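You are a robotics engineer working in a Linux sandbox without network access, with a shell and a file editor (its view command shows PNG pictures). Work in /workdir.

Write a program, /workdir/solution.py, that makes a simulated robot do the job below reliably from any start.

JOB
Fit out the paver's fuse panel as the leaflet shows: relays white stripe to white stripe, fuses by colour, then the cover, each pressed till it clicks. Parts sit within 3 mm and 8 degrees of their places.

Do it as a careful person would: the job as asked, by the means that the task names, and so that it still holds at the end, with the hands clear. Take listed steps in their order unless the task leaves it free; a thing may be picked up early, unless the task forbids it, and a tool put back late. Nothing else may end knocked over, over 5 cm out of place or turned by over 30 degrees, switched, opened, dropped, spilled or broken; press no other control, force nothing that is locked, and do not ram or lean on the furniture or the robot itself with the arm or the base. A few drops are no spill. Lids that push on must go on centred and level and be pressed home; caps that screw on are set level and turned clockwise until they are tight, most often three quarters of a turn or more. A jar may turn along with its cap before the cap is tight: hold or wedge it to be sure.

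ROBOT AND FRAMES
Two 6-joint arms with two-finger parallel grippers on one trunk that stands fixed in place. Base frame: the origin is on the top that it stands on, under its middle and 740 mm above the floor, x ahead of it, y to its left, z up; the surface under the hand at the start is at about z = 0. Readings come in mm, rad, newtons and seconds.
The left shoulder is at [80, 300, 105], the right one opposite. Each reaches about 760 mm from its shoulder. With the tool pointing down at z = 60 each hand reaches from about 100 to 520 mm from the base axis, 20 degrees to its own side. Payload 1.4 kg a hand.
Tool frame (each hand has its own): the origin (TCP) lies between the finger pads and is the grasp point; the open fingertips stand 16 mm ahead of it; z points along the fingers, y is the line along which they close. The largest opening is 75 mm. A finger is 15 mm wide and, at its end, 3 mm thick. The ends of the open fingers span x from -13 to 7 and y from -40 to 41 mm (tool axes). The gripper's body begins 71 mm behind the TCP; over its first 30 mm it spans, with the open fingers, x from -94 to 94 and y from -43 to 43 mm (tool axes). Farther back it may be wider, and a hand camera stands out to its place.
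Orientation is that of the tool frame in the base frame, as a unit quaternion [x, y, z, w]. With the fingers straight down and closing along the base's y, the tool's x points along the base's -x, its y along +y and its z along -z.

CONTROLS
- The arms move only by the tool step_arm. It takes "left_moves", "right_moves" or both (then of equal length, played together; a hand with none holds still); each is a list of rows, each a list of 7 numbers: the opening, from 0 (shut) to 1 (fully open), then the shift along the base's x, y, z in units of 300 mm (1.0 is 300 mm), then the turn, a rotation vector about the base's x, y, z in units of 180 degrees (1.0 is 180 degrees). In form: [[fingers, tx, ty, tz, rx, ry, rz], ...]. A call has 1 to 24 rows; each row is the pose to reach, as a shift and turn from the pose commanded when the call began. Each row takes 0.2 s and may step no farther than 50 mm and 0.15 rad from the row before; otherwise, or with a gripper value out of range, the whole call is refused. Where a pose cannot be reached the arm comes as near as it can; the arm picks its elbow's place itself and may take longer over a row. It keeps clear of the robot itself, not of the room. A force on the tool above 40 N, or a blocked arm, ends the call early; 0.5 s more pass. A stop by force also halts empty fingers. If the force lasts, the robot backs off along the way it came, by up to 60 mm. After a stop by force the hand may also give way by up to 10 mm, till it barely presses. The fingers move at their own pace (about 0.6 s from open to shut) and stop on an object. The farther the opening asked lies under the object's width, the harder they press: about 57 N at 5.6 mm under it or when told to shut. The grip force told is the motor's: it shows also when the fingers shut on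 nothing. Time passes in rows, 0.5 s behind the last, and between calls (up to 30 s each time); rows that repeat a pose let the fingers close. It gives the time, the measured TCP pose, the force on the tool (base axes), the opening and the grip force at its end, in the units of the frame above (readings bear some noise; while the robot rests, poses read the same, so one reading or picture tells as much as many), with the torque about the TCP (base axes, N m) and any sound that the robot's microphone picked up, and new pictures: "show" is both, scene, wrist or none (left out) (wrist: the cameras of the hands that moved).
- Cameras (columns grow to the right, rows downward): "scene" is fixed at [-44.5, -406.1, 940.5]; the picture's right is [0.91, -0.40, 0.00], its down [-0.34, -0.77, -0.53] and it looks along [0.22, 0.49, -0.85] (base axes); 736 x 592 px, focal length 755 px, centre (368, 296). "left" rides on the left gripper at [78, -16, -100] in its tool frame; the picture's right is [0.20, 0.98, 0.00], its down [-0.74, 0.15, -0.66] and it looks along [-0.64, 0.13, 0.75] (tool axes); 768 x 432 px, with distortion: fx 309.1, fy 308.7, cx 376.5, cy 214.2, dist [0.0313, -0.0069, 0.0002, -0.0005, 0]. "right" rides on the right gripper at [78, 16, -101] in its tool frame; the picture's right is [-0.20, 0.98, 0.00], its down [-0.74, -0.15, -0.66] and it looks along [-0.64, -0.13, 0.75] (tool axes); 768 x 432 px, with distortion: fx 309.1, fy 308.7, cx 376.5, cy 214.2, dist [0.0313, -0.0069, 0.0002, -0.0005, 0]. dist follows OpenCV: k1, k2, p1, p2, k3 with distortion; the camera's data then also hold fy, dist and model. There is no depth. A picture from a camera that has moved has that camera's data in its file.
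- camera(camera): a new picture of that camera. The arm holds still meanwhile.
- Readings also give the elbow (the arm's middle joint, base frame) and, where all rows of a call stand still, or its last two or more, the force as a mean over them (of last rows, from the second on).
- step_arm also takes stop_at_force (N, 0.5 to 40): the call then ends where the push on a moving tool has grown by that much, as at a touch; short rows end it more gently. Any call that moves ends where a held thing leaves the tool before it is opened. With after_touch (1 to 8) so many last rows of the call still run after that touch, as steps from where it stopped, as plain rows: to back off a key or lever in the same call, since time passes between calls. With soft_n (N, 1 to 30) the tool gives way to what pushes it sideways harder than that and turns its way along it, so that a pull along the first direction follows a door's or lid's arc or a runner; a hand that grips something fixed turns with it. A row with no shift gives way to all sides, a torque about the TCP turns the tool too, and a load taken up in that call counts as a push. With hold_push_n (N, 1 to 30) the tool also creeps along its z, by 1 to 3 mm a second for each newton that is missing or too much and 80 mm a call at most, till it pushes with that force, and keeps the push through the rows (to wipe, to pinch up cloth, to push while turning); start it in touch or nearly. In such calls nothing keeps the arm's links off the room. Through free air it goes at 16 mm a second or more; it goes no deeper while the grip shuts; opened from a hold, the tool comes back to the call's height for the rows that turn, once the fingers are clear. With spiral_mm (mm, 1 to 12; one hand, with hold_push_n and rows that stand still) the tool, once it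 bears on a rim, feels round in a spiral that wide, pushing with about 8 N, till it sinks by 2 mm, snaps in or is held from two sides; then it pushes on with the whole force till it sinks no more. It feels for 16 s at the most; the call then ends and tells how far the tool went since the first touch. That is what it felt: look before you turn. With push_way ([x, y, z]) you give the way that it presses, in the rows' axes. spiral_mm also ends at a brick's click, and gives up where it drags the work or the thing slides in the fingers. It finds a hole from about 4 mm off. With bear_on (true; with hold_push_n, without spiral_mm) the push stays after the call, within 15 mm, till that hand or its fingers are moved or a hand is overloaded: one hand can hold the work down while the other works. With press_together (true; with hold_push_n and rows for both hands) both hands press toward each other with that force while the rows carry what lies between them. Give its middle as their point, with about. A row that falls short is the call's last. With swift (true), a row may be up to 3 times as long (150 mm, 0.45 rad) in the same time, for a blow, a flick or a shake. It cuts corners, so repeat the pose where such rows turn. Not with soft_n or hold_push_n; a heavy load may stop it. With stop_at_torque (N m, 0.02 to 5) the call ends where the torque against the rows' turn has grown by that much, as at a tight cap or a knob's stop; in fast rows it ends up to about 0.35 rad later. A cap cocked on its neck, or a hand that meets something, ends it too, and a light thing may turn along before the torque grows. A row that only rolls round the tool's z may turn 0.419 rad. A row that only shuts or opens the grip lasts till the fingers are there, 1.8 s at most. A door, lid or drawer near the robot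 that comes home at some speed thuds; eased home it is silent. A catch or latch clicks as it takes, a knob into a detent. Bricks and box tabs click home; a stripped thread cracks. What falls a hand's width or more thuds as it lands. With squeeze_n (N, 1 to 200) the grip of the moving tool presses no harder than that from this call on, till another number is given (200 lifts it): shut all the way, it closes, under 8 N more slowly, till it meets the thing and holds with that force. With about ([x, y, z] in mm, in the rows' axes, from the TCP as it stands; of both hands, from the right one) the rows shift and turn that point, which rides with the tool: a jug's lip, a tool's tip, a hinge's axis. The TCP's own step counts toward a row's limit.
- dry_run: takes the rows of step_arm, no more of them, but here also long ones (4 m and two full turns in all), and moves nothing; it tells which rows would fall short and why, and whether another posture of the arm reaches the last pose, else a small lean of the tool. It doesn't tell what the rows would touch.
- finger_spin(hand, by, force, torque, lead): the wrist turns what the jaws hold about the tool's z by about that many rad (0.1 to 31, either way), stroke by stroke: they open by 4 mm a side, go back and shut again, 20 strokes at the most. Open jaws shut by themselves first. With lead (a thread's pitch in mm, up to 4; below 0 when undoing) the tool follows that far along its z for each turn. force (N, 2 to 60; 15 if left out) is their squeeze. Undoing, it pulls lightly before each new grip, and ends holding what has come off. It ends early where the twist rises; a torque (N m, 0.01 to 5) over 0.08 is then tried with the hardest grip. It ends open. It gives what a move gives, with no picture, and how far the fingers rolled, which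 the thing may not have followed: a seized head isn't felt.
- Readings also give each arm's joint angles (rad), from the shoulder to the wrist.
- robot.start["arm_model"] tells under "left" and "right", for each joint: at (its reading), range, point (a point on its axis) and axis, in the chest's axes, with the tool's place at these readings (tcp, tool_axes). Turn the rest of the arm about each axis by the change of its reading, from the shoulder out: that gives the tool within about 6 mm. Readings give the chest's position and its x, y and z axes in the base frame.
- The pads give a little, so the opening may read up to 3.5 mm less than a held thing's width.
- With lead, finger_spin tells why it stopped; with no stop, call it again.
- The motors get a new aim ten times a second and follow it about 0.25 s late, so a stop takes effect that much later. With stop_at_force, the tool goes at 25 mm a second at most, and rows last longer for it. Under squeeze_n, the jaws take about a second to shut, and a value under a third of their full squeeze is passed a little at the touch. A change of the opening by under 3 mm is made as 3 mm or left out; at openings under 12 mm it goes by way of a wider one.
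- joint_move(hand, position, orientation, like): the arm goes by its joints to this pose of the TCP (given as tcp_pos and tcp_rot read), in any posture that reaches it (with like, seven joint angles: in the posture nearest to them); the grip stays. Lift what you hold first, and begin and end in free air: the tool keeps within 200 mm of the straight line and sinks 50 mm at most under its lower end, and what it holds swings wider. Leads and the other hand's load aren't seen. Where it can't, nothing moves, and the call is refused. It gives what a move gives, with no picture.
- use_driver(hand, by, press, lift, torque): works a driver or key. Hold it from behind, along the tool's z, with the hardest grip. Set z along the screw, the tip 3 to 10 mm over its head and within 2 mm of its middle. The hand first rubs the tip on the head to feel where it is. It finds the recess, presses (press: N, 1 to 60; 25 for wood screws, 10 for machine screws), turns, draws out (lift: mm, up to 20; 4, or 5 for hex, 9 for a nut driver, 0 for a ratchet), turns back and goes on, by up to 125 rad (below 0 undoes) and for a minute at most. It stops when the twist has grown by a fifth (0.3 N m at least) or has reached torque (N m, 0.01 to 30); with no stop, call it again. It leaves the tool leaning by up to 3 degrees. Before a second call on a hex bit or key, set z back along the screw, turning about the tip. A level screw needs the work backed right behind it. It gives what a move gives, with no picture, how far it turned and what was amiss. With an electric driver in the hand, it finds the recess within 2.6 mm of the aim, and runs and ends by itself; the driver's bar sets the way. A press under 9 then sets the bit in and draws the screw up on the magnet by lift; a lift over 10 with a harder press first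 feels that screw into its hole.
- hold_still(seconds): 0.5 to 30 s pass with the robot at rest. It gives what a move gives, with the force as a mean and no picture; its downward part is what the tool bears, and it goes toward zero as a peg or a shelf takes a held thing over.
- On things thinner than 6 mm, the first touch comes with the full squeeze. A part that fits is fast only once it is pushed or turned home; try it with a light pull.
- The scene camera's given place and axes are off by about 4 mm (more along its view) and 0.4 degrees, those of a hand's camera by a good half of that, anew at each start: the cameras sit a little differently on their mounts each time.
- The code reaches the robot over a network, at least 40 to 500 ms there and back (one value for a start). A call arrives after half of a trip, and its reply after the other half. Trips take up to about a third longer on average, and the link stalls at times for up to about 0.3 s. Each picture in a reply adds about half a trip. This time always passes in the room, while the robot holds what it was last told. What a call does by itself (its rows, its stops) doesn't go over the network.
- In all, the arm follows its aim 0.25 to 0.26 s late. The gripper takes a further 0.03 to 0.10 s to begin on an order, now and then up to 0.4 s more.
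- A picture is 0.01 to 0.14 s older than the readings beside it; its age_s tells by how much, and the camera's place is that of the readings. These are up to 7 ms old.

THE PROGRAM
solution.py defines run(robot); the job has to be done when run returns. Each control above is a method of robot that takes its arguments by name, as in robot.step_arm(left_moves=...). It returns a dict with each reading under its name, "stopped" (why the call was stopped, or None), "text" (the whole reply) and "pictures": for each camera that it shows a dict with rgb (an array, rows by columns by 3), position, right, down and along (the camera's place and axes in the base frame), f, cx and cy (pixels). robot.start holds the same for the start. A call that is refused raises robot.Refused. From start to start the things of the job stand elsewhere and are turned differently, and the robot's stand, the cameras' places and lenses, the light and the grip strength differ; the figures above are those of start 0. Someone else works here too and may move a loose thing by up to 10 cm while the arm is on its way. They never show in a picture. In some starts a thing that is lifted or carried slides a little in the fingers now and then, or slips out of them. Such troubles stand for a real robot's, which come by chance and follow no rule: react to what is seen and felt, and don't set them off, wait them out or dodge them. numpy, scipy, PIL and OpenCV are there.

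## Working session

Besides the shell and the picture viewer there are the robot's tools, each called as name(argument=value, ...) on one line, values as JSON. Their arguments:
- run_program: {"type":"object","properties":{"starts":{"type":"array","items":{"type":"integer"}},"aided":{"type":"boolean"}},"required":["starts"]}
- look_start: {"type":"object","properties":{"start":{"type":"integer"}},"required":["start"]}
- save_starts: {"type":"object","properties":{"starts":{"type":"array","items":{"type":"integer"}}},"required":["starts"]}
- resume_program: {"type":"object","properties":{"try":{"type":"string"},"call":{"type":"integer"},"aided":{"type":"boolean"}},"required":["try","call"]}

Start 0 reads:
time_s: 0.0
left_tcp_pos: [399.6, 292.8, 118.1]
left_tcp_rot: [-0.004, 1.0, -0.008, 0.001]
left_force: [0.2, -0.1, 0.0]
left_moment: [-0.02, -0.01, 0.03]
left_width: 75.1
left_finger_force: 0.0
left_joint angles: [0.01, 0.435, 0.0, 1.321, 1.384, 1.555, 0.017]
left_elbow: [191.0, 299.1, 344.1]
right_tcp_pos: [400.3, -292.3, 125.2]
right_tcp_rot: [0.005, 1.0, 0.011, 0.002]
right_force: [-0.4, 0.4, -0.6]
right_moment: [0.01, -0.03, -0.01]
right_width: 75.1
right_finger_force: 0.1
right_joint angles: [0.009, 0.436, 0.0, 1.29, 1.41, 1.548, 0.019]
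right_elbow: [191.9, -298.9, 344.0]
chest position: [-0.0, -0.0, 105.0]
chest axes: [[1.0, 0.0, 0.0], [0.0, 1.0, 0.0], [0.0, 0.0, 1.0]]
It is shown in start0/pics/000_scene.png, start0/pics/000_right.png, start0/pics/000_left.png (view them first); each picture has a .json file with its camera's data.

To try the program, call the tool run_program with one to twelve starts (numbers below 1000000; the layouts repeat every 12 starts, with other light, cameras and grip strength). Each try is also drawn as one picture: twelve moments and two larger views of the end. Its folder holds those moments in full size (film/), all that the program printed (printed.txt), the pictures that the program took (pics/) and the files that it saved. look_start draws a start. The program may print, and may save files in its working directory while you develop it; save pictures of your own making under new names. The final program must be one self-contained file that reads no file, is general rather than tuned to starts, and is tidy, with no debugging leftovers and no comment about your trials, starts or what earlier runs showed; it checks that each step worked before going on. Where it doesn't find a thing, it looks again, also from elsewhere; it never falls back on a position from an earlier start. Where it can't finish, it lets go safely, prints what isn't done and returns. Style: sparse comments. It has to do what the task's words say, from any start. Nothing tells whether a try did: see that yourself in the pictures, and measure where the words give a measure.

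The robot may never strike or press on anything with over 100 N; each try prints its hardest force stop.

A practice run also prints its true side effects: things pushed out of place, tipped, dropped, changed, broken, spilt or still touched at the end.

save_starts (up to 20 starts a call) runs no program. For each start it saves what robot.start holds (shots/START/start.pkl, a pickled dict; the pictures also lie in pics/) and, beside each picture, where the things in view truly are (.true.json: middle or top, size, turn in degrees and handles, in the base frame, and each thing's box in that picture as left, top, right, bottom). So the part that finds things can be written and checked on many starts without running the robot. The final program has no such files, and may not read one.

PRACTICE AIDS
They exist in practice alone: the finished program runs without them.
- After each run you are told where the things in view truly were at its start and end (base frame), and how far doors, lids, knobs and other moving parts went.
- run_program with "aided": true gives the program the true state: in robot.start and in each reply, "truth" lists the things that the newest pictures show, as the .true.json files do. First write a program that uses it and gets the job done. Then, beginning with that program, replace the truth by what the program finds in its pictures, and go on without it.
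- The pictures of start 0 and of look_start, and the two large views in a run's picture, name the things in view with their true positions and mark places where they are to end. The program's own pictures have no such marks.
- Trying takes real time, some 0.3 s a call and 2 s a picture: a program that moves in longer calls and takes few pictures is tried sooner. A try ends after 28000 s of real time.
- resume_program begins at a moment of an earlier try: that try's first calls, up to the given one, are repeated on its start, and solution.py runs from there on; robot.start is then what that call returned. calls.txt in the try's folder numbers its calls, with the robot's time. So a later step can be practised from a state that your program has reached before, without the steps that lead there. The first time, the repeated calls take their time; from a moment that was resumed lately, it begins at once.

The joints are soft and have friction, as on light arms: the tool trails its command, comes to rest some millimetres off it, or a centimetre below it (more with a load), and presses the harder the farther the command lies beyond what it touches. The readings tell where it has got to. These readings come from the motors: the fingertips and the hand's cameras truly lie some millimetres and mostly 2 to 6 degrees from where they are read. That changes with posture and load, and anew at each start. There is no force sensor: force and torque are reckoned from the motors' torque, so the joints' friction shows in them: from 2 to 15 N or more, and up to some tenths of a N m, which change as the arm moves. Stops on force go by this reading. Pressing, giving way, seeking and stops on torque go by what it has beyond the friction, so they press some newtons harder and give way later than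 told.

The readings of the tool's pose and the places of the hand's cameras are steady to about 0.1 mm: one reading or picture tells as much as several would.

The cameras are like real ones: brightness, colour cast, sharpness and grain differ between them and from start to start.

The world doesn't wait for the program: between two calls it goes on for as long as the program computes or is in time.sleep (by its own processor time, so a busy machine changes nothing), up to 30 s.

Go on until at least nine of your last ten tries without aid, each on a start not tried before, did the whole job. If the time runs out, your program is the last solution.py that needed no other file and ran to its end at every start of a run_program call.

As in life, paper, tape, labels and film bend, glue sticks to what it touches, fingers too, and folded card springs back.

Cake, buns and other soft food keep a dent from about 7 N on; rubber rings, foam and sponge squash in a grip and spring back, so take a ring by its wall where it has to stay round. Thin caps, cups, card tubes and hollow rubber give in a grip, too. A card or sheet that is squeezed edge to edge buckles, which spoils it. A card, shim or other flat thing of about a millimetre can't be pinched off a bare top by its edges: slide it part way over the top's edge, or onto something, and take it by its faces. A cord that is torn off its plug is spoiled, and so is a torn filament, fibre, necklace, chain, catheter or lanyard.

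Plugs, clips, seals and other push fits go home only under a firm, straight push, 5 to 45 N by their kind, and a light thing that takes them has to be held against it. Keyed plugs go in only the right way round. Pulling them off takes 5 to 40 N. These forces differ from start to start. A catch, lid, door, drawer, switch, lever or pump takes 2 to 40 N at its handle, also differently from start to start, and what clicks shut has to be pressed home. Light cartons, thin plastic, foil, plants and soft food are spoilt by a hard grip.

```bash
cd /workdir; ls -laR . | head -50; cat start0/pics/*.json; nproc; free -g; python3 -c "import cv2, scipy, numpy; print(cv2.__version__, scipy.__version__, numpy.__version__)"
```

```text
.:
total 16
drwxr-xr-x  4 agent agent 4096 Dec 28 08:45 .
drwxr-xr-x 22 root  root  4096 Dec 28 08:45 ..
drwxr-xr-x  2 agent agent 4096 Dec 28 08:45 pics
drwxr-xr-x  3 agent agent 4096 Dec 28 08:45 start0

./pics:
total 8
drwxr-xr-x 2 agent agent 4096 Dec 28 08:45 .
drwxr-xr-x 4 agent agent 4096 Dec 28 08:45 ..

./start0:
total 12
drwxr-xr-x 3 agent agent 4096 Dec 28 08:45 .
drwxr-xr-x 4 agent agent 4096 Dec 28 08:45 ..
drwxr-xr-x 2 agent agent 4096 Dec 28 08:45 pics

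./start0/pics:
total 1504
drwxr-xr-x 2 agent agent   4096 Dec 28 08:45 .
drwxr-xr-x 3 agent agent   4096 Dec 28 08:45 ..
-rw-r--r-- 1 agent agent    273 Jan  1  1970 000_left.json
-rw-r--r-- 1 agent agent 453947 Jan  1  1970 000_left.png
-rw-r--r-- 1 agent agent    273 Jan  1  1970 000_right.json
-rw-r--r-- 1 agent agent 392822 Jan  1  1970 000_right.png
-rw-r--r-- 1 agent agent    196 Jan  1  1970 000_scene.json
-rw-r--r-- 1 agent agent 668281 Jan  1  1970 000_scene.png
{"position": [322.7, 278.5, 217.8], "right": [-0.2115, 0.9772, -0.0167], "down": [0.736, 0.1705, 0.6553], "along": [0.6432, 0.1262, -0.7552], "f": 309.1, "cx": 376.5, "cy": 214.2, "fy": 308.7, "dist": [0.0313, -0.0069, 0.0002, -0.0005, 0], "model": "radial", "age_s": 0.03}{"position": [323.0, -278.6, 226.2], "right": [0.212, 0.977, 0.0224], "down": [0.735, -0.1744, 0.6552], "along": [0.6441, -0.1224, -0.7551], "f": 309.1, "cx": 376.5, "cy": 214.2, "fy": 308.7, "dist": [0.0313, -0.0069, 0.0002, -0.0005, 0], "model": "radial", "age_s": 0.023}{"position": [-44.5, -406.1, 940.5], "right": [0.9148, -0.4039, 0.0], "down": [-0.3413, -0.7731, -0.5347], "along": [0.2159, 0.4891, -0.8451], "f": 755.2, "cx": 368.0, "cy": 296.0, "age_s": 0.093}2
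               total        used        free      shared  buff/cache   available
Mem:               3           0           3           0           0           3
Swap:              0           0           0
4.12.0 1.16.1 2.3.5
```

View /workdir/start0/pics/000_scene.png

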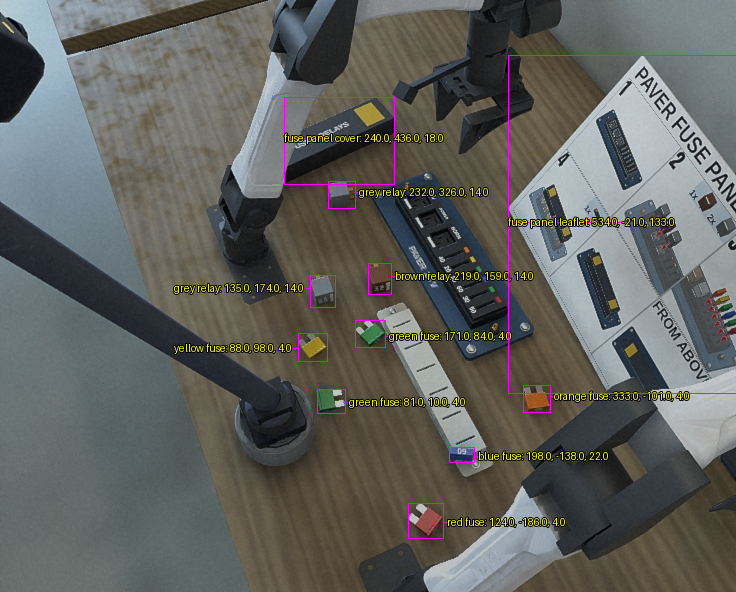

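View /workdir/start0/pics/000_right.png

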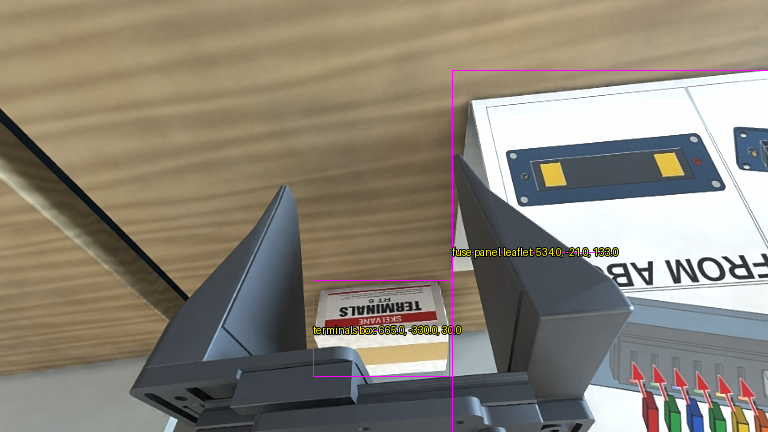

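View /workdir/start0/pics/000_left.png

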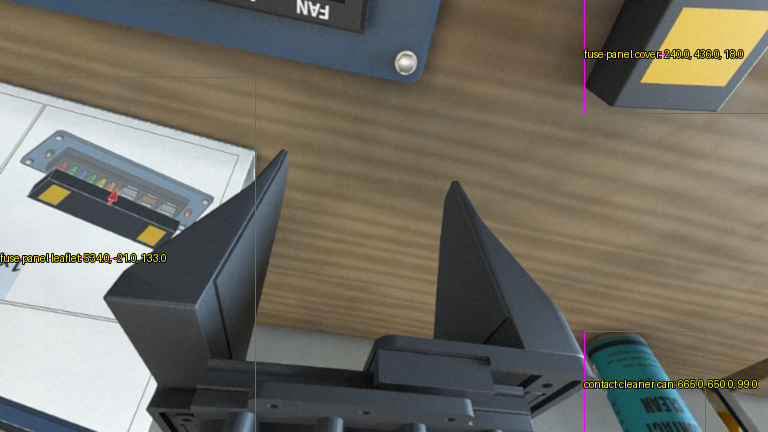

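save_starts(starts=[0,1,2,3,4,5,6,7,8,9,10,11])

```text
shots/0: start.pkl, pics/000_scene.true.json, pics/000_right.true.json, pics/000_left.true.json
shots/1: start.pkl, pics/000_scene.true.json, pics/000_right.true.json, pics/000_left.true.json
shots/2: start.pkl, pics/000_scene.true.json, pics/000_right.true.json, pics/000_left.true.json
shots/3: start.pkl, pics/000_scene.true.json, pics/000_right.true.json, pics/000_left.true.json
shots/4: start.pkl, pics/000_scene.true.json, pics/000_right.true.json, pics/000_left.true.json
shots/5: start.pkl, pics/000_scene.true.json, pics/000_right.true.json, pics/000_left.true.json
shots/6: start.pkl, pics/000_scene.true.json, pics/000_right.true.json, pics/000_left.true.json
shots/7: start.pkl, pics/000_scene.true.json, pics/000_right.true.json, pics/000_left.true.json
shots/8: start.pkl, pics/000_scene.true.json, pics/000_right.true.json, pics/000_left.true.json
shots/9: start.pkl, pics/000_scene.true.json, pics/000_right.true.json, pics/000_left.true.json
shots/10: start.pkl, pics/000_scene.true.json, pics/000_right.true.json, pics/000_left.true.json
shots/11: start.pkl, pics/000_scene.true.json, pics/000_right.true.json, pics/000_left.true.json
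```

```bash
cd /workdir; ls -R shots/0; cat shots/0/pics/000_scene.true.json; python3 -c "
import pickle
d=pickle.load(open('shots/0/start.pkl','rb'))
for k,v in d.items():
    if k=='pictures':
        for c,p in v.items(): print(c,{a:(b if a!='rgb' else b.shape) for a,b in p.items()})
    else: print(k,repr(v))
"
```

```text
shots/0:
pics
start.pkl

shots/0/pics:
000_left.json
000_left.png
000_left.true.json
000_right.json
000_right.png
000_right.true.json
000_scene.json
000_scene.png
000_scene.true.json
{"time_s": 0.0, "things": [{"name": "orange fuse", "centre": [333.0, -101.0, 4.0], "size": [9.0, 29.0, 34.0], "yaw": 75.0, "tilt": 89, "foot_top_z": [-1.0, 9.0], "box": [523, 385, 550, 412]}, {"name": "yellow fuse", "centre": [88.0, 98.0, 4.0], "size": [9.0, 29.0, 34.0], "yaw": 103.0, "tilt": 89, "foot_top_z": [-1.0, 9.0], "box": [298, 333, 327, 361]}, {"name": "green fuse", "centre": [171.0, 84.0, 4.0], "size": [9.0, 29.0, 34.0], "yaw": 107.0, "tilt": 89, "foot_top_z": [-1.0, 9.0], "box": [355, 320, 385, 347]}, {"name": "blue fuse", "centre": [198.0, -138.0, 22.0], "size": [9.0, 29.0, 34.0], "yaw": 61.0, "tilt": 0, "foot_top_z": [5.0, 39.0], "box": [449, 447, 474, 462]}, {"name": "green fuse", "centre": [81.0, 10.0, 4.0], "size": [9.0, 29.0, 34.0], "yaw": -13.0, "tilt": 89, "foot_top_z": [-1.0, 9.0], "box": [317, 389, 345, 413]}, {"name": "red fuse", "centre": [124.0, -186.0, 4.0], "size": [9.0, 29.0, 34.0], "yaw": 117.0, "tilt": 89, "foot_top_z": [-1.0, 9.0], "box": [408, 503, 443, 538]}, {"name": "grey relay", "centre": [232.0, 326.0, 14.0], "size": [28.0, 28.0, 38.0], "yaw": -12.0, "tilt": 90, "foot_top_z": [0.0, 28.0], "box": [328, 181, 355, 208]}, {"name": "brown relay", "centre": [219.0, 159.0, 14.0], "size": [28.0, 28.0, 38.0], "yaw": 79.0, "tilt": 90, "foot_top_z":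 [0.0, 28.0], "box": [368, 263, 391, 294]}, {"name": "grey relay", "centre": [135.0, 174.0, 14.0], "size": [28.0, 28.0, 38.0], "yaw": 84.0, "tilt": 90, "foot_top_z": [0.0, 28.0], "box": [310, 275, 335, 307]}, {"name": "fuse panel cover", "centre": [240.0, 436.0, 18.0], "size": [253.0, 59.0, 36.0], "yaw": 8.0, "tilt": 0, "foot_top_z": [0.0, 36.0], "box": [284, 97, 394, 184]}, {"name": "terminals box", "centre": [665.0, -330.0, 30.0], "size": [140.0, 100.0, 60.0], "yaw": -95.0, "tilt": 0, "foot_top_z": [0.0, 60.0]}, {"name": "fuse panel leaflet", "centre": [534.0, -21.0, 133.0], "size": [420.0, 193.0, 265.0], "yaw": -96.0, "tilt": 0, "foot_top_z": [0.0, 265.0], "box": [508, 55, 736, 393]}, {"name": "contact cleaner can", "centre": [665.0, 650.0, 99.0], "size": [66.0, 64.0, 198.0], "yaw": -70.0, "tilt": 0, "foot_top_z": [0.0, 198.0]}]}stopped None
text 'time_s: 0.0\nleft_tcp_pos: [399.6, 292.8, 118.1]\nleft_tcp_rot: [-0.004, 1.0, -0.008, 0.001]\nleft_force: [0.2, -0.1, 0.0]\nleft_moment: [-0.02, -0.01, 0.03]\nleft_width: 75.1\nleft_finger_force: 0.0\nleft_joint angles: [0.01, 0.435, 0.0, 1.321, 1.384, 1.555, 0.017]\nleft_elbow: [191.0, 299.1, 344.1]\nright_tcp_pos: [400.3, -292.3, 125.2]\nright_tcp_rot: [0.005, 1.0, 0.011, 0.002]\nright_force: [-0.4, 0.4, -0.6]\nright_moment: [0.01, -0.03, -0.01]\nright_width: 75.1\nright_finger_force: 0.1\nright_joint angles: [0.009, 0.436, 0.0, 1.29, 1.41, 1.548, 0.019]\nright_elbow: [191.9, -298.9, 344.0]\nchest position: [-0.0, -0.0, 105.0]\nchest axes: [[1.0, 0.0, 0.0], [0.0, 1.0, 0.0], [0.0, 0.0, 1.0]]'
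time_s 0.0
left_tcp_pos [399.6, 292.8, 118.1]
left_tcp_rot [-0.004, 1.0, -0.008, 0.001]
left_force [0.2, -0.1, 0.0]
left_moment [-0.02, -0.01, 0.03]
left_width 75.1
left_finger_force 0.0
left_joint angles [0.01, 0.435, 0.0, 1.321, 1.384, 1.555, 0.017]
left_elbow [191.0, 299.1, 344.1]
right_tcp_pos [400.3, -292.3, 125.2]
right_tcp_rot [0.005, 1.0, 0.011, 0.002]
right_force [-0.4, 0.4, -0.6]
right_moment [0.01, -0.03, -0.01]
right_width 75.1
right_finger_force 0.1
right_joint angles [0.009, 0.436, 0.0, 1.29, 1.41, 1.548, 0.019]
right_elbow [191.9, -298.9, 344.0]
chest position [-0.0, -0.0, 105.0]
chest axes [[1.0, 0.0, 0.0], [0.0, 1.0, 0.0], [0.0, 0.0, 1.0]]
scene {'position': array([ -44.5, -406.1,  940.5]), 'right': array([ 0.9148, -0.4039,  0.    ]), 'down': array([-0.3413, -0.7731, -0.5347]), 'along': array([ 0.2159,  0.4891, -0.8451]), 'f': 755.2, 'cx': 368.0, 'cy': 296.0, 'age_s': 0.093, 'rgb': (592, 736, 3)}
right {'position': array([ 323. , -278.6,  226.2]), 'right': array([0.212 , 0.977 , 0.0224]), 'down': array([ 0.735 , -0.1744,  0.6552]), 'along': array([ 0.6441, -0.1224, -0.7551]), 'f': 309.1, 'cx': 376.5, 'cy': 214.2, 'fy': 308.7, 'dist': array([ 0.0313, -0.0069,  0.0002, -0.0005,  0.    ]), 'model': 'radial', 'age_s': 0.023, 'rgb': (432, 768, 3)}
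left {'position': array([322.7, 278.5, 217.8]), 'right': array([-0.2115,  0.9772, -0.0167]), 'down': array([0.736 , 0.1705, 0.6553]), 'along': array([ 0.6432,  0.1262, -0.7552]), 'f': 309.1, 'cx': 376.5, 'cy': 214.2, 'fy': 308.7, 'dist': array([ 0.0313, -0.0069,  0.0002, -0.0005,  0.    ]), 'model': 'radial', 'age_s': 0.03, 'rgb': (432, 768, 3)}
arm_model {'left': {'at': [0.0103, 0.43494, 0.0, 1.32052, 1.38335, 1.55439, 0.01833], 'range': [[-2.58309, 3.01942], [-1.53589, 2.05949], [0.0, 0.0], [0.03491, 3.05433], [-1.53589, 1.53589], [0.03491, 3.10669], [-2.05949, 2.05949]], 'point': [[60.0, 300.0, -40.9], [80.0, 299.8, 0.0], [80.0, 299.8, 0.0], [191.2, 298.6, 239.5], [443.1, 296.0, 253.5], [482.8, 295.6, 179.6], [443.4, 295.4, 144.2]], 'axis': [[0.0, 0.0, -1.0], [0.0104, 0.9999, 0.0], [0.0, 0.0, 0.0], [0.0104, 0.9999, 0.0], [0.0104, 0.9999, 0.0], [0.9999, -0.0104, 0.0028], [-0.0026, 0.0164, 0.9999]], 'slides': [False, False, False, False, False, False, False], 'tcp': [399.7, 292.9, 13.1], 'tool_axes': [[-1.0, -0.0079, -0.0025], [-0.0079, 0.9998, -0.0164], [0.0026, -0.0164, -0.9999]]}, 'right': {'at': [0.00873, 0.4372, 0.0, 1.2891, 1.41092, 1.54828, 0.01902], 'range': [[-2.58309, 3.01942], [-1.53589, 2.05949], [0.0, 0.0], [0.03491, 3.05433], [-1.53589, 1.53589], [0.03491, 3.10669], [-2.05949, 2.05949]], 'point': [[60.0, -300.0, -40.9], [80.0, -299.8, 0.0], [80.0, -299.8, 0.0], [191.8, -298.8, 239.2], [443.1, -296.6, 260.5], [482.9, -296.3, 186.7], [443.6, -295.9, 151.2]], 'axis': [[0.0, 0.0, 1.0], [-0.0087, 1.0, 0.0], [0.0, 0.0, 0.0], [-0.0087, 1.0, 0.0], [-0.0087, 1.0, 0.0], [-1.0, -0.0087, -0.0044], [0.0042, 0.0225, -0.9997]], 'slides': [False, False, False, False, False, False, False], 'tcp': [400.1, -292.4, 20.1], 'tool_axes': [[-0.9999, 0.0104, -0.004], [0.0103, 0.9997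, 0.0226], [0.0042, 0.0225, -0.9997]]}}
```

```bash
cd /workdir; mkdir -p v; python3 -c "
import pickle,cv2,numpy as np,json
ims=[]
for s in range(12):
    d=pickle.load(open(f'shots/{s}/start.pkl','rb'))
    ims.append(d['pictures']['scene']['rgb'][:,:,::-1])
    print(s, d['pictures']['scene']['position'], d['pictures']['scene']['along'], d['pictures']['scene']['f'], d['left_tcp_pos'], d['right_tcp_pos'])
    for t in json.load(open(f'shots/{s}/pics/000_scene.true.json'))['things']:
        print('   ',t['name'],t['centre'],t['size'],t['yaw'],t['tilt'], {k:v for k,v in t.items() if k not in('name','centre','size','yaw','tilt','foot_top_z','box')})
for k in range(3):
    cv2.imwrite(f'v/sc{k}.png',np.vstack([np.hstack(ims[4*k:4*k+2]),np.hstack(ims[4*k+2:4*k+4])]))
cv2.imwrite('v/s0big.png',cv2.resize(ims[0][40:560,260:],None,fx=3,fy=3,interpolation=cv2.INTER_CUBIC))
"
```

```text
0 [ -44.5 -406.1  940.5] [ 0.2159  0.4891 -0.8451] 755.2 [399.6, 292.8, 118.1] [400.3, -292.3, 125.2]
    orange fuse [333.0, -101.0, 4.0] [9.0, 29.0, 34.0] 75.0 89 {}
    yellow fuse [88.0, 98.0, 4.0] [9.0, 29.0, 34.0] 103.0 89 {}
    green fuse [171.0, 84.0, 4.0] [9.0, 29.0, 34.0] 107.0 89 {}
    blue fuse [198.0, -138.0, 22.0] [9.0, 29.0, 34.0] 61.0 0 {}
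    green fuse [81.0, 10.0, 4.0] [9.0, 29.0, 34.0] -13.0 89 {}
    red fuse [124.0, -186.0, 4.0] [9.0, 29.0, 34.0] 117.0 89 {}
    grey relay [232.0, 326.0, 14.0] [28.0, 28.0, 38.0] -12.0 90 {}
    brown relay [219.0, 159.0, 14.0] [28.0, 28.0, 38.0] 79.0 90 {}
    grey relay [135.0, 174.0, 14.0] [28.0, 28.0, 38.0] 84.0 90 {}
    fuse panel cover [240.0, 436.0, 18.0] [253.0, 59.0, 36.0] 8.0 0 {}
    terminals box [665.0, -330.0, 30.0] [140.0, 100.0, 60.0] -95.0 0 {}
    fuse panel leaflet [534.0, -21.0, 133.0] [420.0, 193.0, 265.0] -96.0 0 {}
    contact cleaner can [665.0, 650.0, 99.0] [66.0, 64.0, 198.0] -70.0 0 {}
1 [-564.   850.8  965.7] [ 0.5971 -0.5578 -0.5765] 813.3 [400.3, 291.4, 116.4] [399.9, -293.3, 121.9]
    orange fuse [383.0, -180.0, 4.0] [9.0, 29.0, 34.0] -166.0 89 {}
    yellow fuse [142.0, -49.0, 4.0] [9.0, 29.0, 34.0] -50.0 89 {}
    green fuse [256.0, -83.0, 4.0] [9.0, 29.0, 34.0] -177.0 89 {}
    blue fuse [314.0, -337.0, 4.0] [9.0, 29.0, 34.0] -130.0 89 {}
    green fuse [147.0, -157.0, 4.0] [9.0, 29.0, 34.0] 161.0 89 {}
    red fuse [176.0, -267.0, 4.0] [9.0, 29.0, 34.0] 89.0 89 {}
    brown relay [77.0, 54.0, 14.0] [28.0, 28.0, 38.0] 61.0 90 {}
    grey relay [187.0, 57.0, 14.0] [28.0, 28.0, 38.0] -147.0 90 {}
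    fuse panel cover [387.0, 391.0, 18.0] [253.0, 59.0, 36.0] 58.0 0 {}
    terminals box [665.0, -430.0, 30.0] [140.0, 100.0, 60.0] -95.0 0 {}
    fuse panel leaflet [578.0, 20.0, 133.0] [420.0, 193.0, 265.0] -84.0 0 {}
    contact cleaner can [665.0, 550.0, 99.0] [66.0, 64.0, 198.0] -70.0 0 {}
2 [-261.7 -295.5  939.5] [ 0.4755  0.2844 -0.8325] 777.9 [400.0, 292.4, 121.2] [308.9, -293.8, 125.3]
    orange fuse [215.0, -106.0, 22.0] [9.0, 29.0, 34.0] -90.0 0 {}
    yellow fuse [255.0, -65.0, 4.0] [9.0, 29.0, 34.0] -101.0 89 {}
    green fuse [103.0, -62.0, 4.0] [9.0, 29.0, 34.0] 96.0 89 {}
    blue fuse [27.0, -175.0, 4.0] [9.0, 29.0, 34.0] 49.0 89 {}
    green fuse [303.0, -222.0, 4.0] [9.0, 29.0, 34.0] 35.0 89 {}
    red fuse [143.0, -172.0, 4.0] [9.0, 29.0, 34.0] -84.0 89 {}
    grey relay [176.0, 208.0, 14.0] [28.0, 28.0, 38.0] -14.0 90 {}
    brown relay [141.0, -8.0, 14.0] [28.0, 28.0, 38.0] -2.0 90 {}
    grey relay [237.0, 142.0, 14.0] [28.0, 28.0, 38.0] -165.0 90 {}
    fuse panel cover [393.0, 310.0, 18.0] [253.0, 59.0, 36.0] -28.0 0 {}
    fuse panel leaflet [535.0, -32.0, 133.0] [420.0, 193.0, 265.0] -110.0 0 {}
    contact cleaner can [665.0, 550.0, 99.0] [66.0, 64.0, 198.0] -70.0 0 {}
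    terminals box [665.0, -430.0, 30.0] [140.0, 100.0, 60.0] -95.0 0 {}
3 [ 720.  1539.  1178.2] [-0.2399 -0.7606 -0.6033] 813.3 [399.5, 292.2, 117.8] [308.4, -293.6, 124.7]
    orange fuse [134.0, 233.0, 4.0] [9.0, 29.0, 34.0] 19.0 89 {}
    yellow fuse [211.0, 270.0, 4.0] [9.0, 29.0, 34.0] -102.0 89 {}
    green fuse [272.0, 122.0, 4.0] [9.0, 29.0, 34.0] 47.0 89 {}
    blue fuse [87.0, 165.0, 4.0] [9.0, 29.0, 34.0] -175.0 89 {}
    green fuse [216.0, 25.0, 4.0] [9.0, 29.0, 34.0] -143.0 89 {}
    red fuse [296.0, -35.0, 4.0] [9.0, 29.0, 34.0] -105.0 89 {}
    grey relay [346.0, 442.0, 14.0] [28.0, 28.0, 38.0] 118.0 90 {}
    brown relay [294.0, 322.0, 14.0] [28.0, 28.0, 38.0] 5.0 90 {}
    grey relay [416.0, 317.0, 14.0] [28.0, 28.0, 38.0] 38.0 90 {}
    fuse panel cover [631.0, 313.0, 18.0] [253.0, 59.0, 36.0] -46.0 0 {}
    terminals box [308.0, -421.0, 30.0] [140.0, 100.0, 60.0] -140.0 0 {}
    fuse panel leaflet [571.0, -21.0, 133.0] [420.0, 193.0, 265.0] -134.0 0 {}
4 [-327.5 -679.  1094.2] [ 0.431   0.5429 -0.7207] 813.3 [400.0, 293.2, 124.5] [399.4, -292.5, 126.2]
    orange fuse [170.0, -19.0, 4.0] [9.0, 29.0, 34.0] -77.0 89 {}
    yellow fuse [61.0, 83.0, 4.0] [9.0, 29.0, 34.0] -84.0 89 {}
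    green fuse [215.0, 32.0, 22.0] [9.0, 29.0, 34.0] -90.0 0 {}
    blue fuse [159.0, -196.0, 4.0] [9.0, 29.0, 34.0] 32.0 89 {}
    green fuse [83.0, -48.0, 4.0] [9.0, 29.0, 34.0] -91.0 89 {}
    red fuse [282.0, -145.0, 4.0] [9.0, 29.0, 34.0] -112.0 89 {}
    grey relay [214.0, 290.0, 14.0] [28.0, 28.0, 38.0] -161.0 90 {}
    brown relay [114.0, 197.0, 14.0] [28.0, 28.0, 38.0] -143.0 90 {}
    grey relay [159.0, 115.0, 14.0] [28.0, 28.0, 38.0] 58.0 90 {}
    fuse panel cover [287.0, 442.0, 18.0] [253.0, 59.0, 36.0] -155.0 0 {}
    fuse panel leaflet [548.0, 59.0, 133.0] [420.0, 193.0, 265.0] -77.0 0 {}
    terminals box [665.0, -330.0, 30.0] [140.0, 100.0, 60.0] -95.0 0 {}
    contact cleaner can [665.0, 650.0, 99.0] [66.0, 64.0, 198.0] -70.0 0 {}
5 [ 344.3 -962.7  721.3] [-0.0495  0.762  -0.6457] 768.5 [390.4, 219.5, 134.0] [398.9, -292.4, 122.3]
    orange fuse [271.0, -392.0, 4.0] [9.0, 29.0, 34.0] -41.0 89 {}
    yellow fuse [324.0, -338.0, 4.0] [9.0, 29.0, 34.0] -103.0 89 {}
    green fuse [387.0, -363.0, 4.0] [9.0, 29.0, 34.0] 179.0 89 {}
    blue fuse [570.0, -290.0, 4.0] [9.0, 29.0, 34.0] 74.0 89 {}
    green fuse [443.0, -458.0, 4.0] [9.0, 29.0, 34.0] 29.0 89 {}
    red fuse [541.0, -355.0, 4.0] [9.0, 29.0, 34.0] 41.0 89 {}
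    grey relay [172.0, -49.0, 14.0] [28.0, 28.0, 38.0] 13.0 90 {}
    brown relay [331.0, -226.0, 14.0] [28.0, 28.0, 38.0] 128.0 90 {}
    grey relay [214.0, -178.0, 14.0] [28.0, 28.0, 38.0] -76.0 90 {}
    fuse panel cover [293.0, 143.0, 18.0] [253.0, 59.0, 36.0] -28.0 0 {}
    contact cleaner can [293.0, 435.0, 99.0] [66.0, 64.0, 198.0] -25.0 0 {}
    fuse panel leaflet [605.0, -63.0, 133.0] [420.0, 193.0, 265.0] -49.0 0 {}
6 [ -600.  -1205.5  1056.3] [ 0.4618  0.7251 -0.5108] 813.3 [399.4, 292.4, 116.1] [400.3, -292.4, 123.1]
    orange fuse [73.0, 59.0, 4.0] [9.0, 29.0, 34.0] -47.0 89 {}
    yellow fuse [256.0, 62.0, 4.0] [9.0, 29.0, 34.0] -106.0 89 {}
    green fuse [148.0, 70.0, 4.0] [9.0, 29.0, 34.0] -165.0 89 {}
    green fuse [66.0, -49.0, 4.0] [9.0, 29.0, 34.0] 80.0 89 {}
    red fuse [120.0, -40.0, 4.0] [9.0, 29.0, 34.0] 110.0 89 {}
    grey relay [218.0, 220.0, 14.0] [28.0, 28.0, 38.0] 169.0 90 {}
    brown relay [170.0, 149.0, 14.0] [28.0, 28.0, 38.0] -24.0 90 {}
    grey relay [150.0, 223.0, 14.0] [28.0, 28.0, 38.0] 61.0 90 {}
    fuse panel cover [393.0, 443.0, 18.0] [253.0, 59.0, 36.0] 14.0 0 {}
    fuse panel leaflet [524.0, 55.0, 133.0] [420.0, 193.0, 265.0] -94.0 0 {}
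    terminals box [665.0, -330.0, 30.0] [140.0, 100.0, 60.0] -95.0 0 {}
    contact cleaner can [665.0, 650.0, 99.0] [66.0, 64.0, 198.0] -70.0 0 {}
7 [ -474.2 -1009.7  1322.7] [ 0.3895  0.5955 -0.7026] 813.3 [399.9, 291.7, 115.2] [400.1, -292.9, 122.7]
    orange fuse [336.0, -168.0, 4.0] [9.0, 29.0, 34.0] -81.0 89 {}
    yellow fuse [261.0, -44.0, 8.0] [9.0, 29.0, 34.0] 156.0 103 {}
    green fuse [97.0, 3.0, 4.0] [9.0, 29.0, 34.0] 55.0 89 {}
    blue fuse [222.0, -275.0, 5.0] [9.0, 29.0, 34.0] -80.0 79 {}
    green fuse [138.0, -109.0, 4.0] [9.0, 29.0, 34.0] -12.0 89 {}
    red fuse [287.0, -222.0, 4.0] [9.0, 29.0, 34.0] 173.0 89 {}
    grey relay [151.0, 182.0, 14.0] [28.0, 28.0, 38.0] -132.0 90 {}
    brown relay [133.0, 80.0, 14.0] [28.0, 28.0, 38.0] 147.0 90 {}
    grey relay [214.0, 141.0, 14.0] [28.0, 28.0, 38.0] 139.0 90 {}
    fuse panel cover [322.0, 383.0, 18.0] [253.0, 59.0, 36.0] -50.0 0 {}
    fuse panel leaflet [551.0, 57.0, 133.0] [420.0, 193.0, 265.0] -91.0 0 {}
    terminals box [665.0, -430.0, 30.0] [140.0, 100.0, 60.0] -95.0 0 {}
    contact cleaner can [665.0, 550.0, 99.0] [66.0, 64.0, 198.0] -70.0 0 {}
8 [-177.3 -441.4  819.6] [ 0.407   0.5191 -0.7516] 813.3 [398.7, 291.8, 115.1] [398.9, -292.4, 122.2]
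    orange fuse [145.0, -91.0, 4.0] [9.0, 29.0, 34.0] 70.0 89 {}
    yellow fuse [149.0, 60.0, 4.0] [9.0, 29.0, 34.0] -170.0 89 {}
    green fuse [261.0, -51.0, 9.0] [9.0, 29.0, 34.0] 136.0 105 {}
    blue fuse [317.0, -184.0, 4.0] [9.0, 29.0, 34.0] -155.0 89 {}
    green fuse [258.0, -115.0, 4.0] [9.0, 29.0, 34.0] -172.0 89 {}
    red fuse [133.0, -171.0, 4.0] [9.0, 29.0, 34.0] 46.0 89 {}
    grey relay [232.0, 192.0, 14.0] [28.0, 28.0, 38.0] -99.0 90 {}
    brown relay [215.0, 104.0, 14.0] [28.0, 28.0, 38.0] -92.0 90 {}
    grey relay [150.0, 207.0, 14.0] [28.0, 28.0, 38.0] 37.0 90 {}
    fuse panel cover [241.0, 354.0, 18.0] [253.0, 59.0, 36.0] 143.0 0 {}
    fuse panel leaflet [541.0, 17.0, 133.0] [420.0, 193.0, 265.0] -93.0 0 {}
    terminals box [665.0, -430.0, 30.0] [140.0, 100.0, 60.0] -95.0 0 {}
    contact cleaner can [665.0, 550.0, 99.0] [66.0, 64.0, 198.0] -70.0 0 {}
9 [-148.1 -740.3 1255.8] [ 0.2228  0.5173 -0.8263] 813.3 [400.5, 292.8, 115.7] [401.3, -293.3, 122.6]
    orange fuse [258.0, -118.0, 10.0] [9.0, 29.0, 34.0] 94.0 102 {}
    yellow fuse [130.0, -11.0, 4.0] [9.0, 29.0, 34.0] -96.0 89 {}
    green fuse [68.0, -72.0, 4.0] [9.0, 29.0, 34.0] -78.0 89 {}
    blue fuse [244.0, -361.0, 4.0] [9.0, 29.0, 34.0] -54.0 89 {}
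    green fuse [83.0, -107.0, 4.0] [9.0, 29.0, 34.0] 48.0 89 {}
    red fuse [325.0, -270.0, 4.0] [9.0, 29.0, 34.0] 43.0 89 {}
    grey relay [267.0, 222.0, 14.0] [28.0, 28.0, 38.0] -76.0 90 {}
    brown relay [223.0, 53.0, 14.0] [28.0, 28.0, 38.0] 148.0 90 {}
    grey relay [222.0, 156.0, 14.0] [28.0, 28.0, 38.0] 133.0 90 {}
    fuse panel cover [455.0, 311.0, 18.0] [253.0, 59.0, 36.0] 87.0 0 {}
    fuse panel leaflet [526.0, -85.0, 133.0] [420.0, 193.0, 265.0] -87.0 0 {}
    terminals box [665.0, -480.0, 30.0] [140.0, 100.0, 60.0] -95.0 0 {}
    contact cleaner can [665.0, 500.0, 99.0] [66.0, 64.0, 198.0] -70.0 0 {}
10 [-210.7  491.7  928.5] [ 0.3125 -0.554  -0.7717] 809.4 [400.5, 292.2, 115.3] [399.7, -293.0, 122.3]
    orange fuse [114.0, -182.0, 4.0] [9.0, 29.0, 34.0] 173.0 89 {}
    yellow fuse [254.0, -164.0, 4.0] [9.0, 29.0, 34.0] -180.0 89 {}
    green fuse [158.0, -60.0, 4.0] [9.0, 29.0, 34.0] -25.0 89 {}
    blue fuse [223.0, -404.0, 4.0] [9.0, 29.0, 34.0] -156.0 89 {}
    green fuse [24.0, -154.0, 4.0] [9.0, 29.0, 34.0] -149.0 89 {}
    red fuse [302.0, -275.0, 4.0] [9.0, 29.0, 34.0] -166.0 89 {}
    grey relay [81.0, -45.0, 14.0] [28.0, 28.0, 38.0] 126.0 90 {}
    brown relay [220.0, -38.0, 14.0] [28.0, 28.0, 38.0] -125.0 90 {}
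    grey relay [229.0, 28.0, 14.0] [28.0, 28.0, 38.0] -33.0 90 {}
    fuse panel cover [399.0, 270.0, 18.0] [253.0, 59.0, 36.0] 176.0 0 {}
    fuse panel leaflet [562.0, -131.0, 133.0] [420.0, 193.0, 265.0] -96.0 0 {}
    contact cleaner can [665.0, 450.0, 99.0] [66.0, 64.0, 198.0] -70.0 0 {}
    terminals box [665.0, -530.0, 30.0] [140.0, 100.0, 60.0] -95.0 0 {}
11 [-245.6  599.   610.6] [ 0.5018 -0.7042 -0.5024] 673.0 [399.0, 293.1, 111.2] [390.1, -217.9, 125.5]
    orange fuse [291.0, -277.0, 4.0] [9.0, 29.0, 34.0] 110.0 89 {}
    yellow fuse [102.0, -147.0, 4.0] [9.0, 29.0, 34.0] 165.0 89 {}
    green fuse [215.0, -168.0, 22.0] [9.0, 29.0, 34.0] -90.0 0 {}
    blue fuse [325.0, -387.0, 4.0] [9.0, 29.0, 34.0] -156.0 89 {}
    green fuse [143.0, -248.0, 4.0] [9.0, 29.0, 34.0] 26.0 89 {}
    red fuse [130.0, -372.0, 4.0] [9.0, 29.0, 34.0] -137.0 89 {}
    grey relay [106.0, 80.0, 14.0] [28.0, 28.0, 38.0] -121.0 90 {}
    brown relay [219.0, -22.0, 14.0] [28.0, 28.0, 38.0] 114.0 90 {}
    grey relay [114.0, -55.0, 14.0] [28.0, 28.0, 38.0] -52.0 90 {}
    fuse panel cover [259.0, 236.0, 18.0] [253.0, 59.0, 36.0] 177.0 0 {}
    fuse panel leaflet [525.0, -165.0, 133.0] [420.0, 193.0, 265.0] -100.0 0 {}
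    contact cleaner can [665.0, 450.0, 99.0] [66.0, 64.0, 198.0] -70.0 0 {}
    terminals box [665.0, -530.0, 30.0] [140.0, 100.0, 60.0] -95.0 0 {}
```

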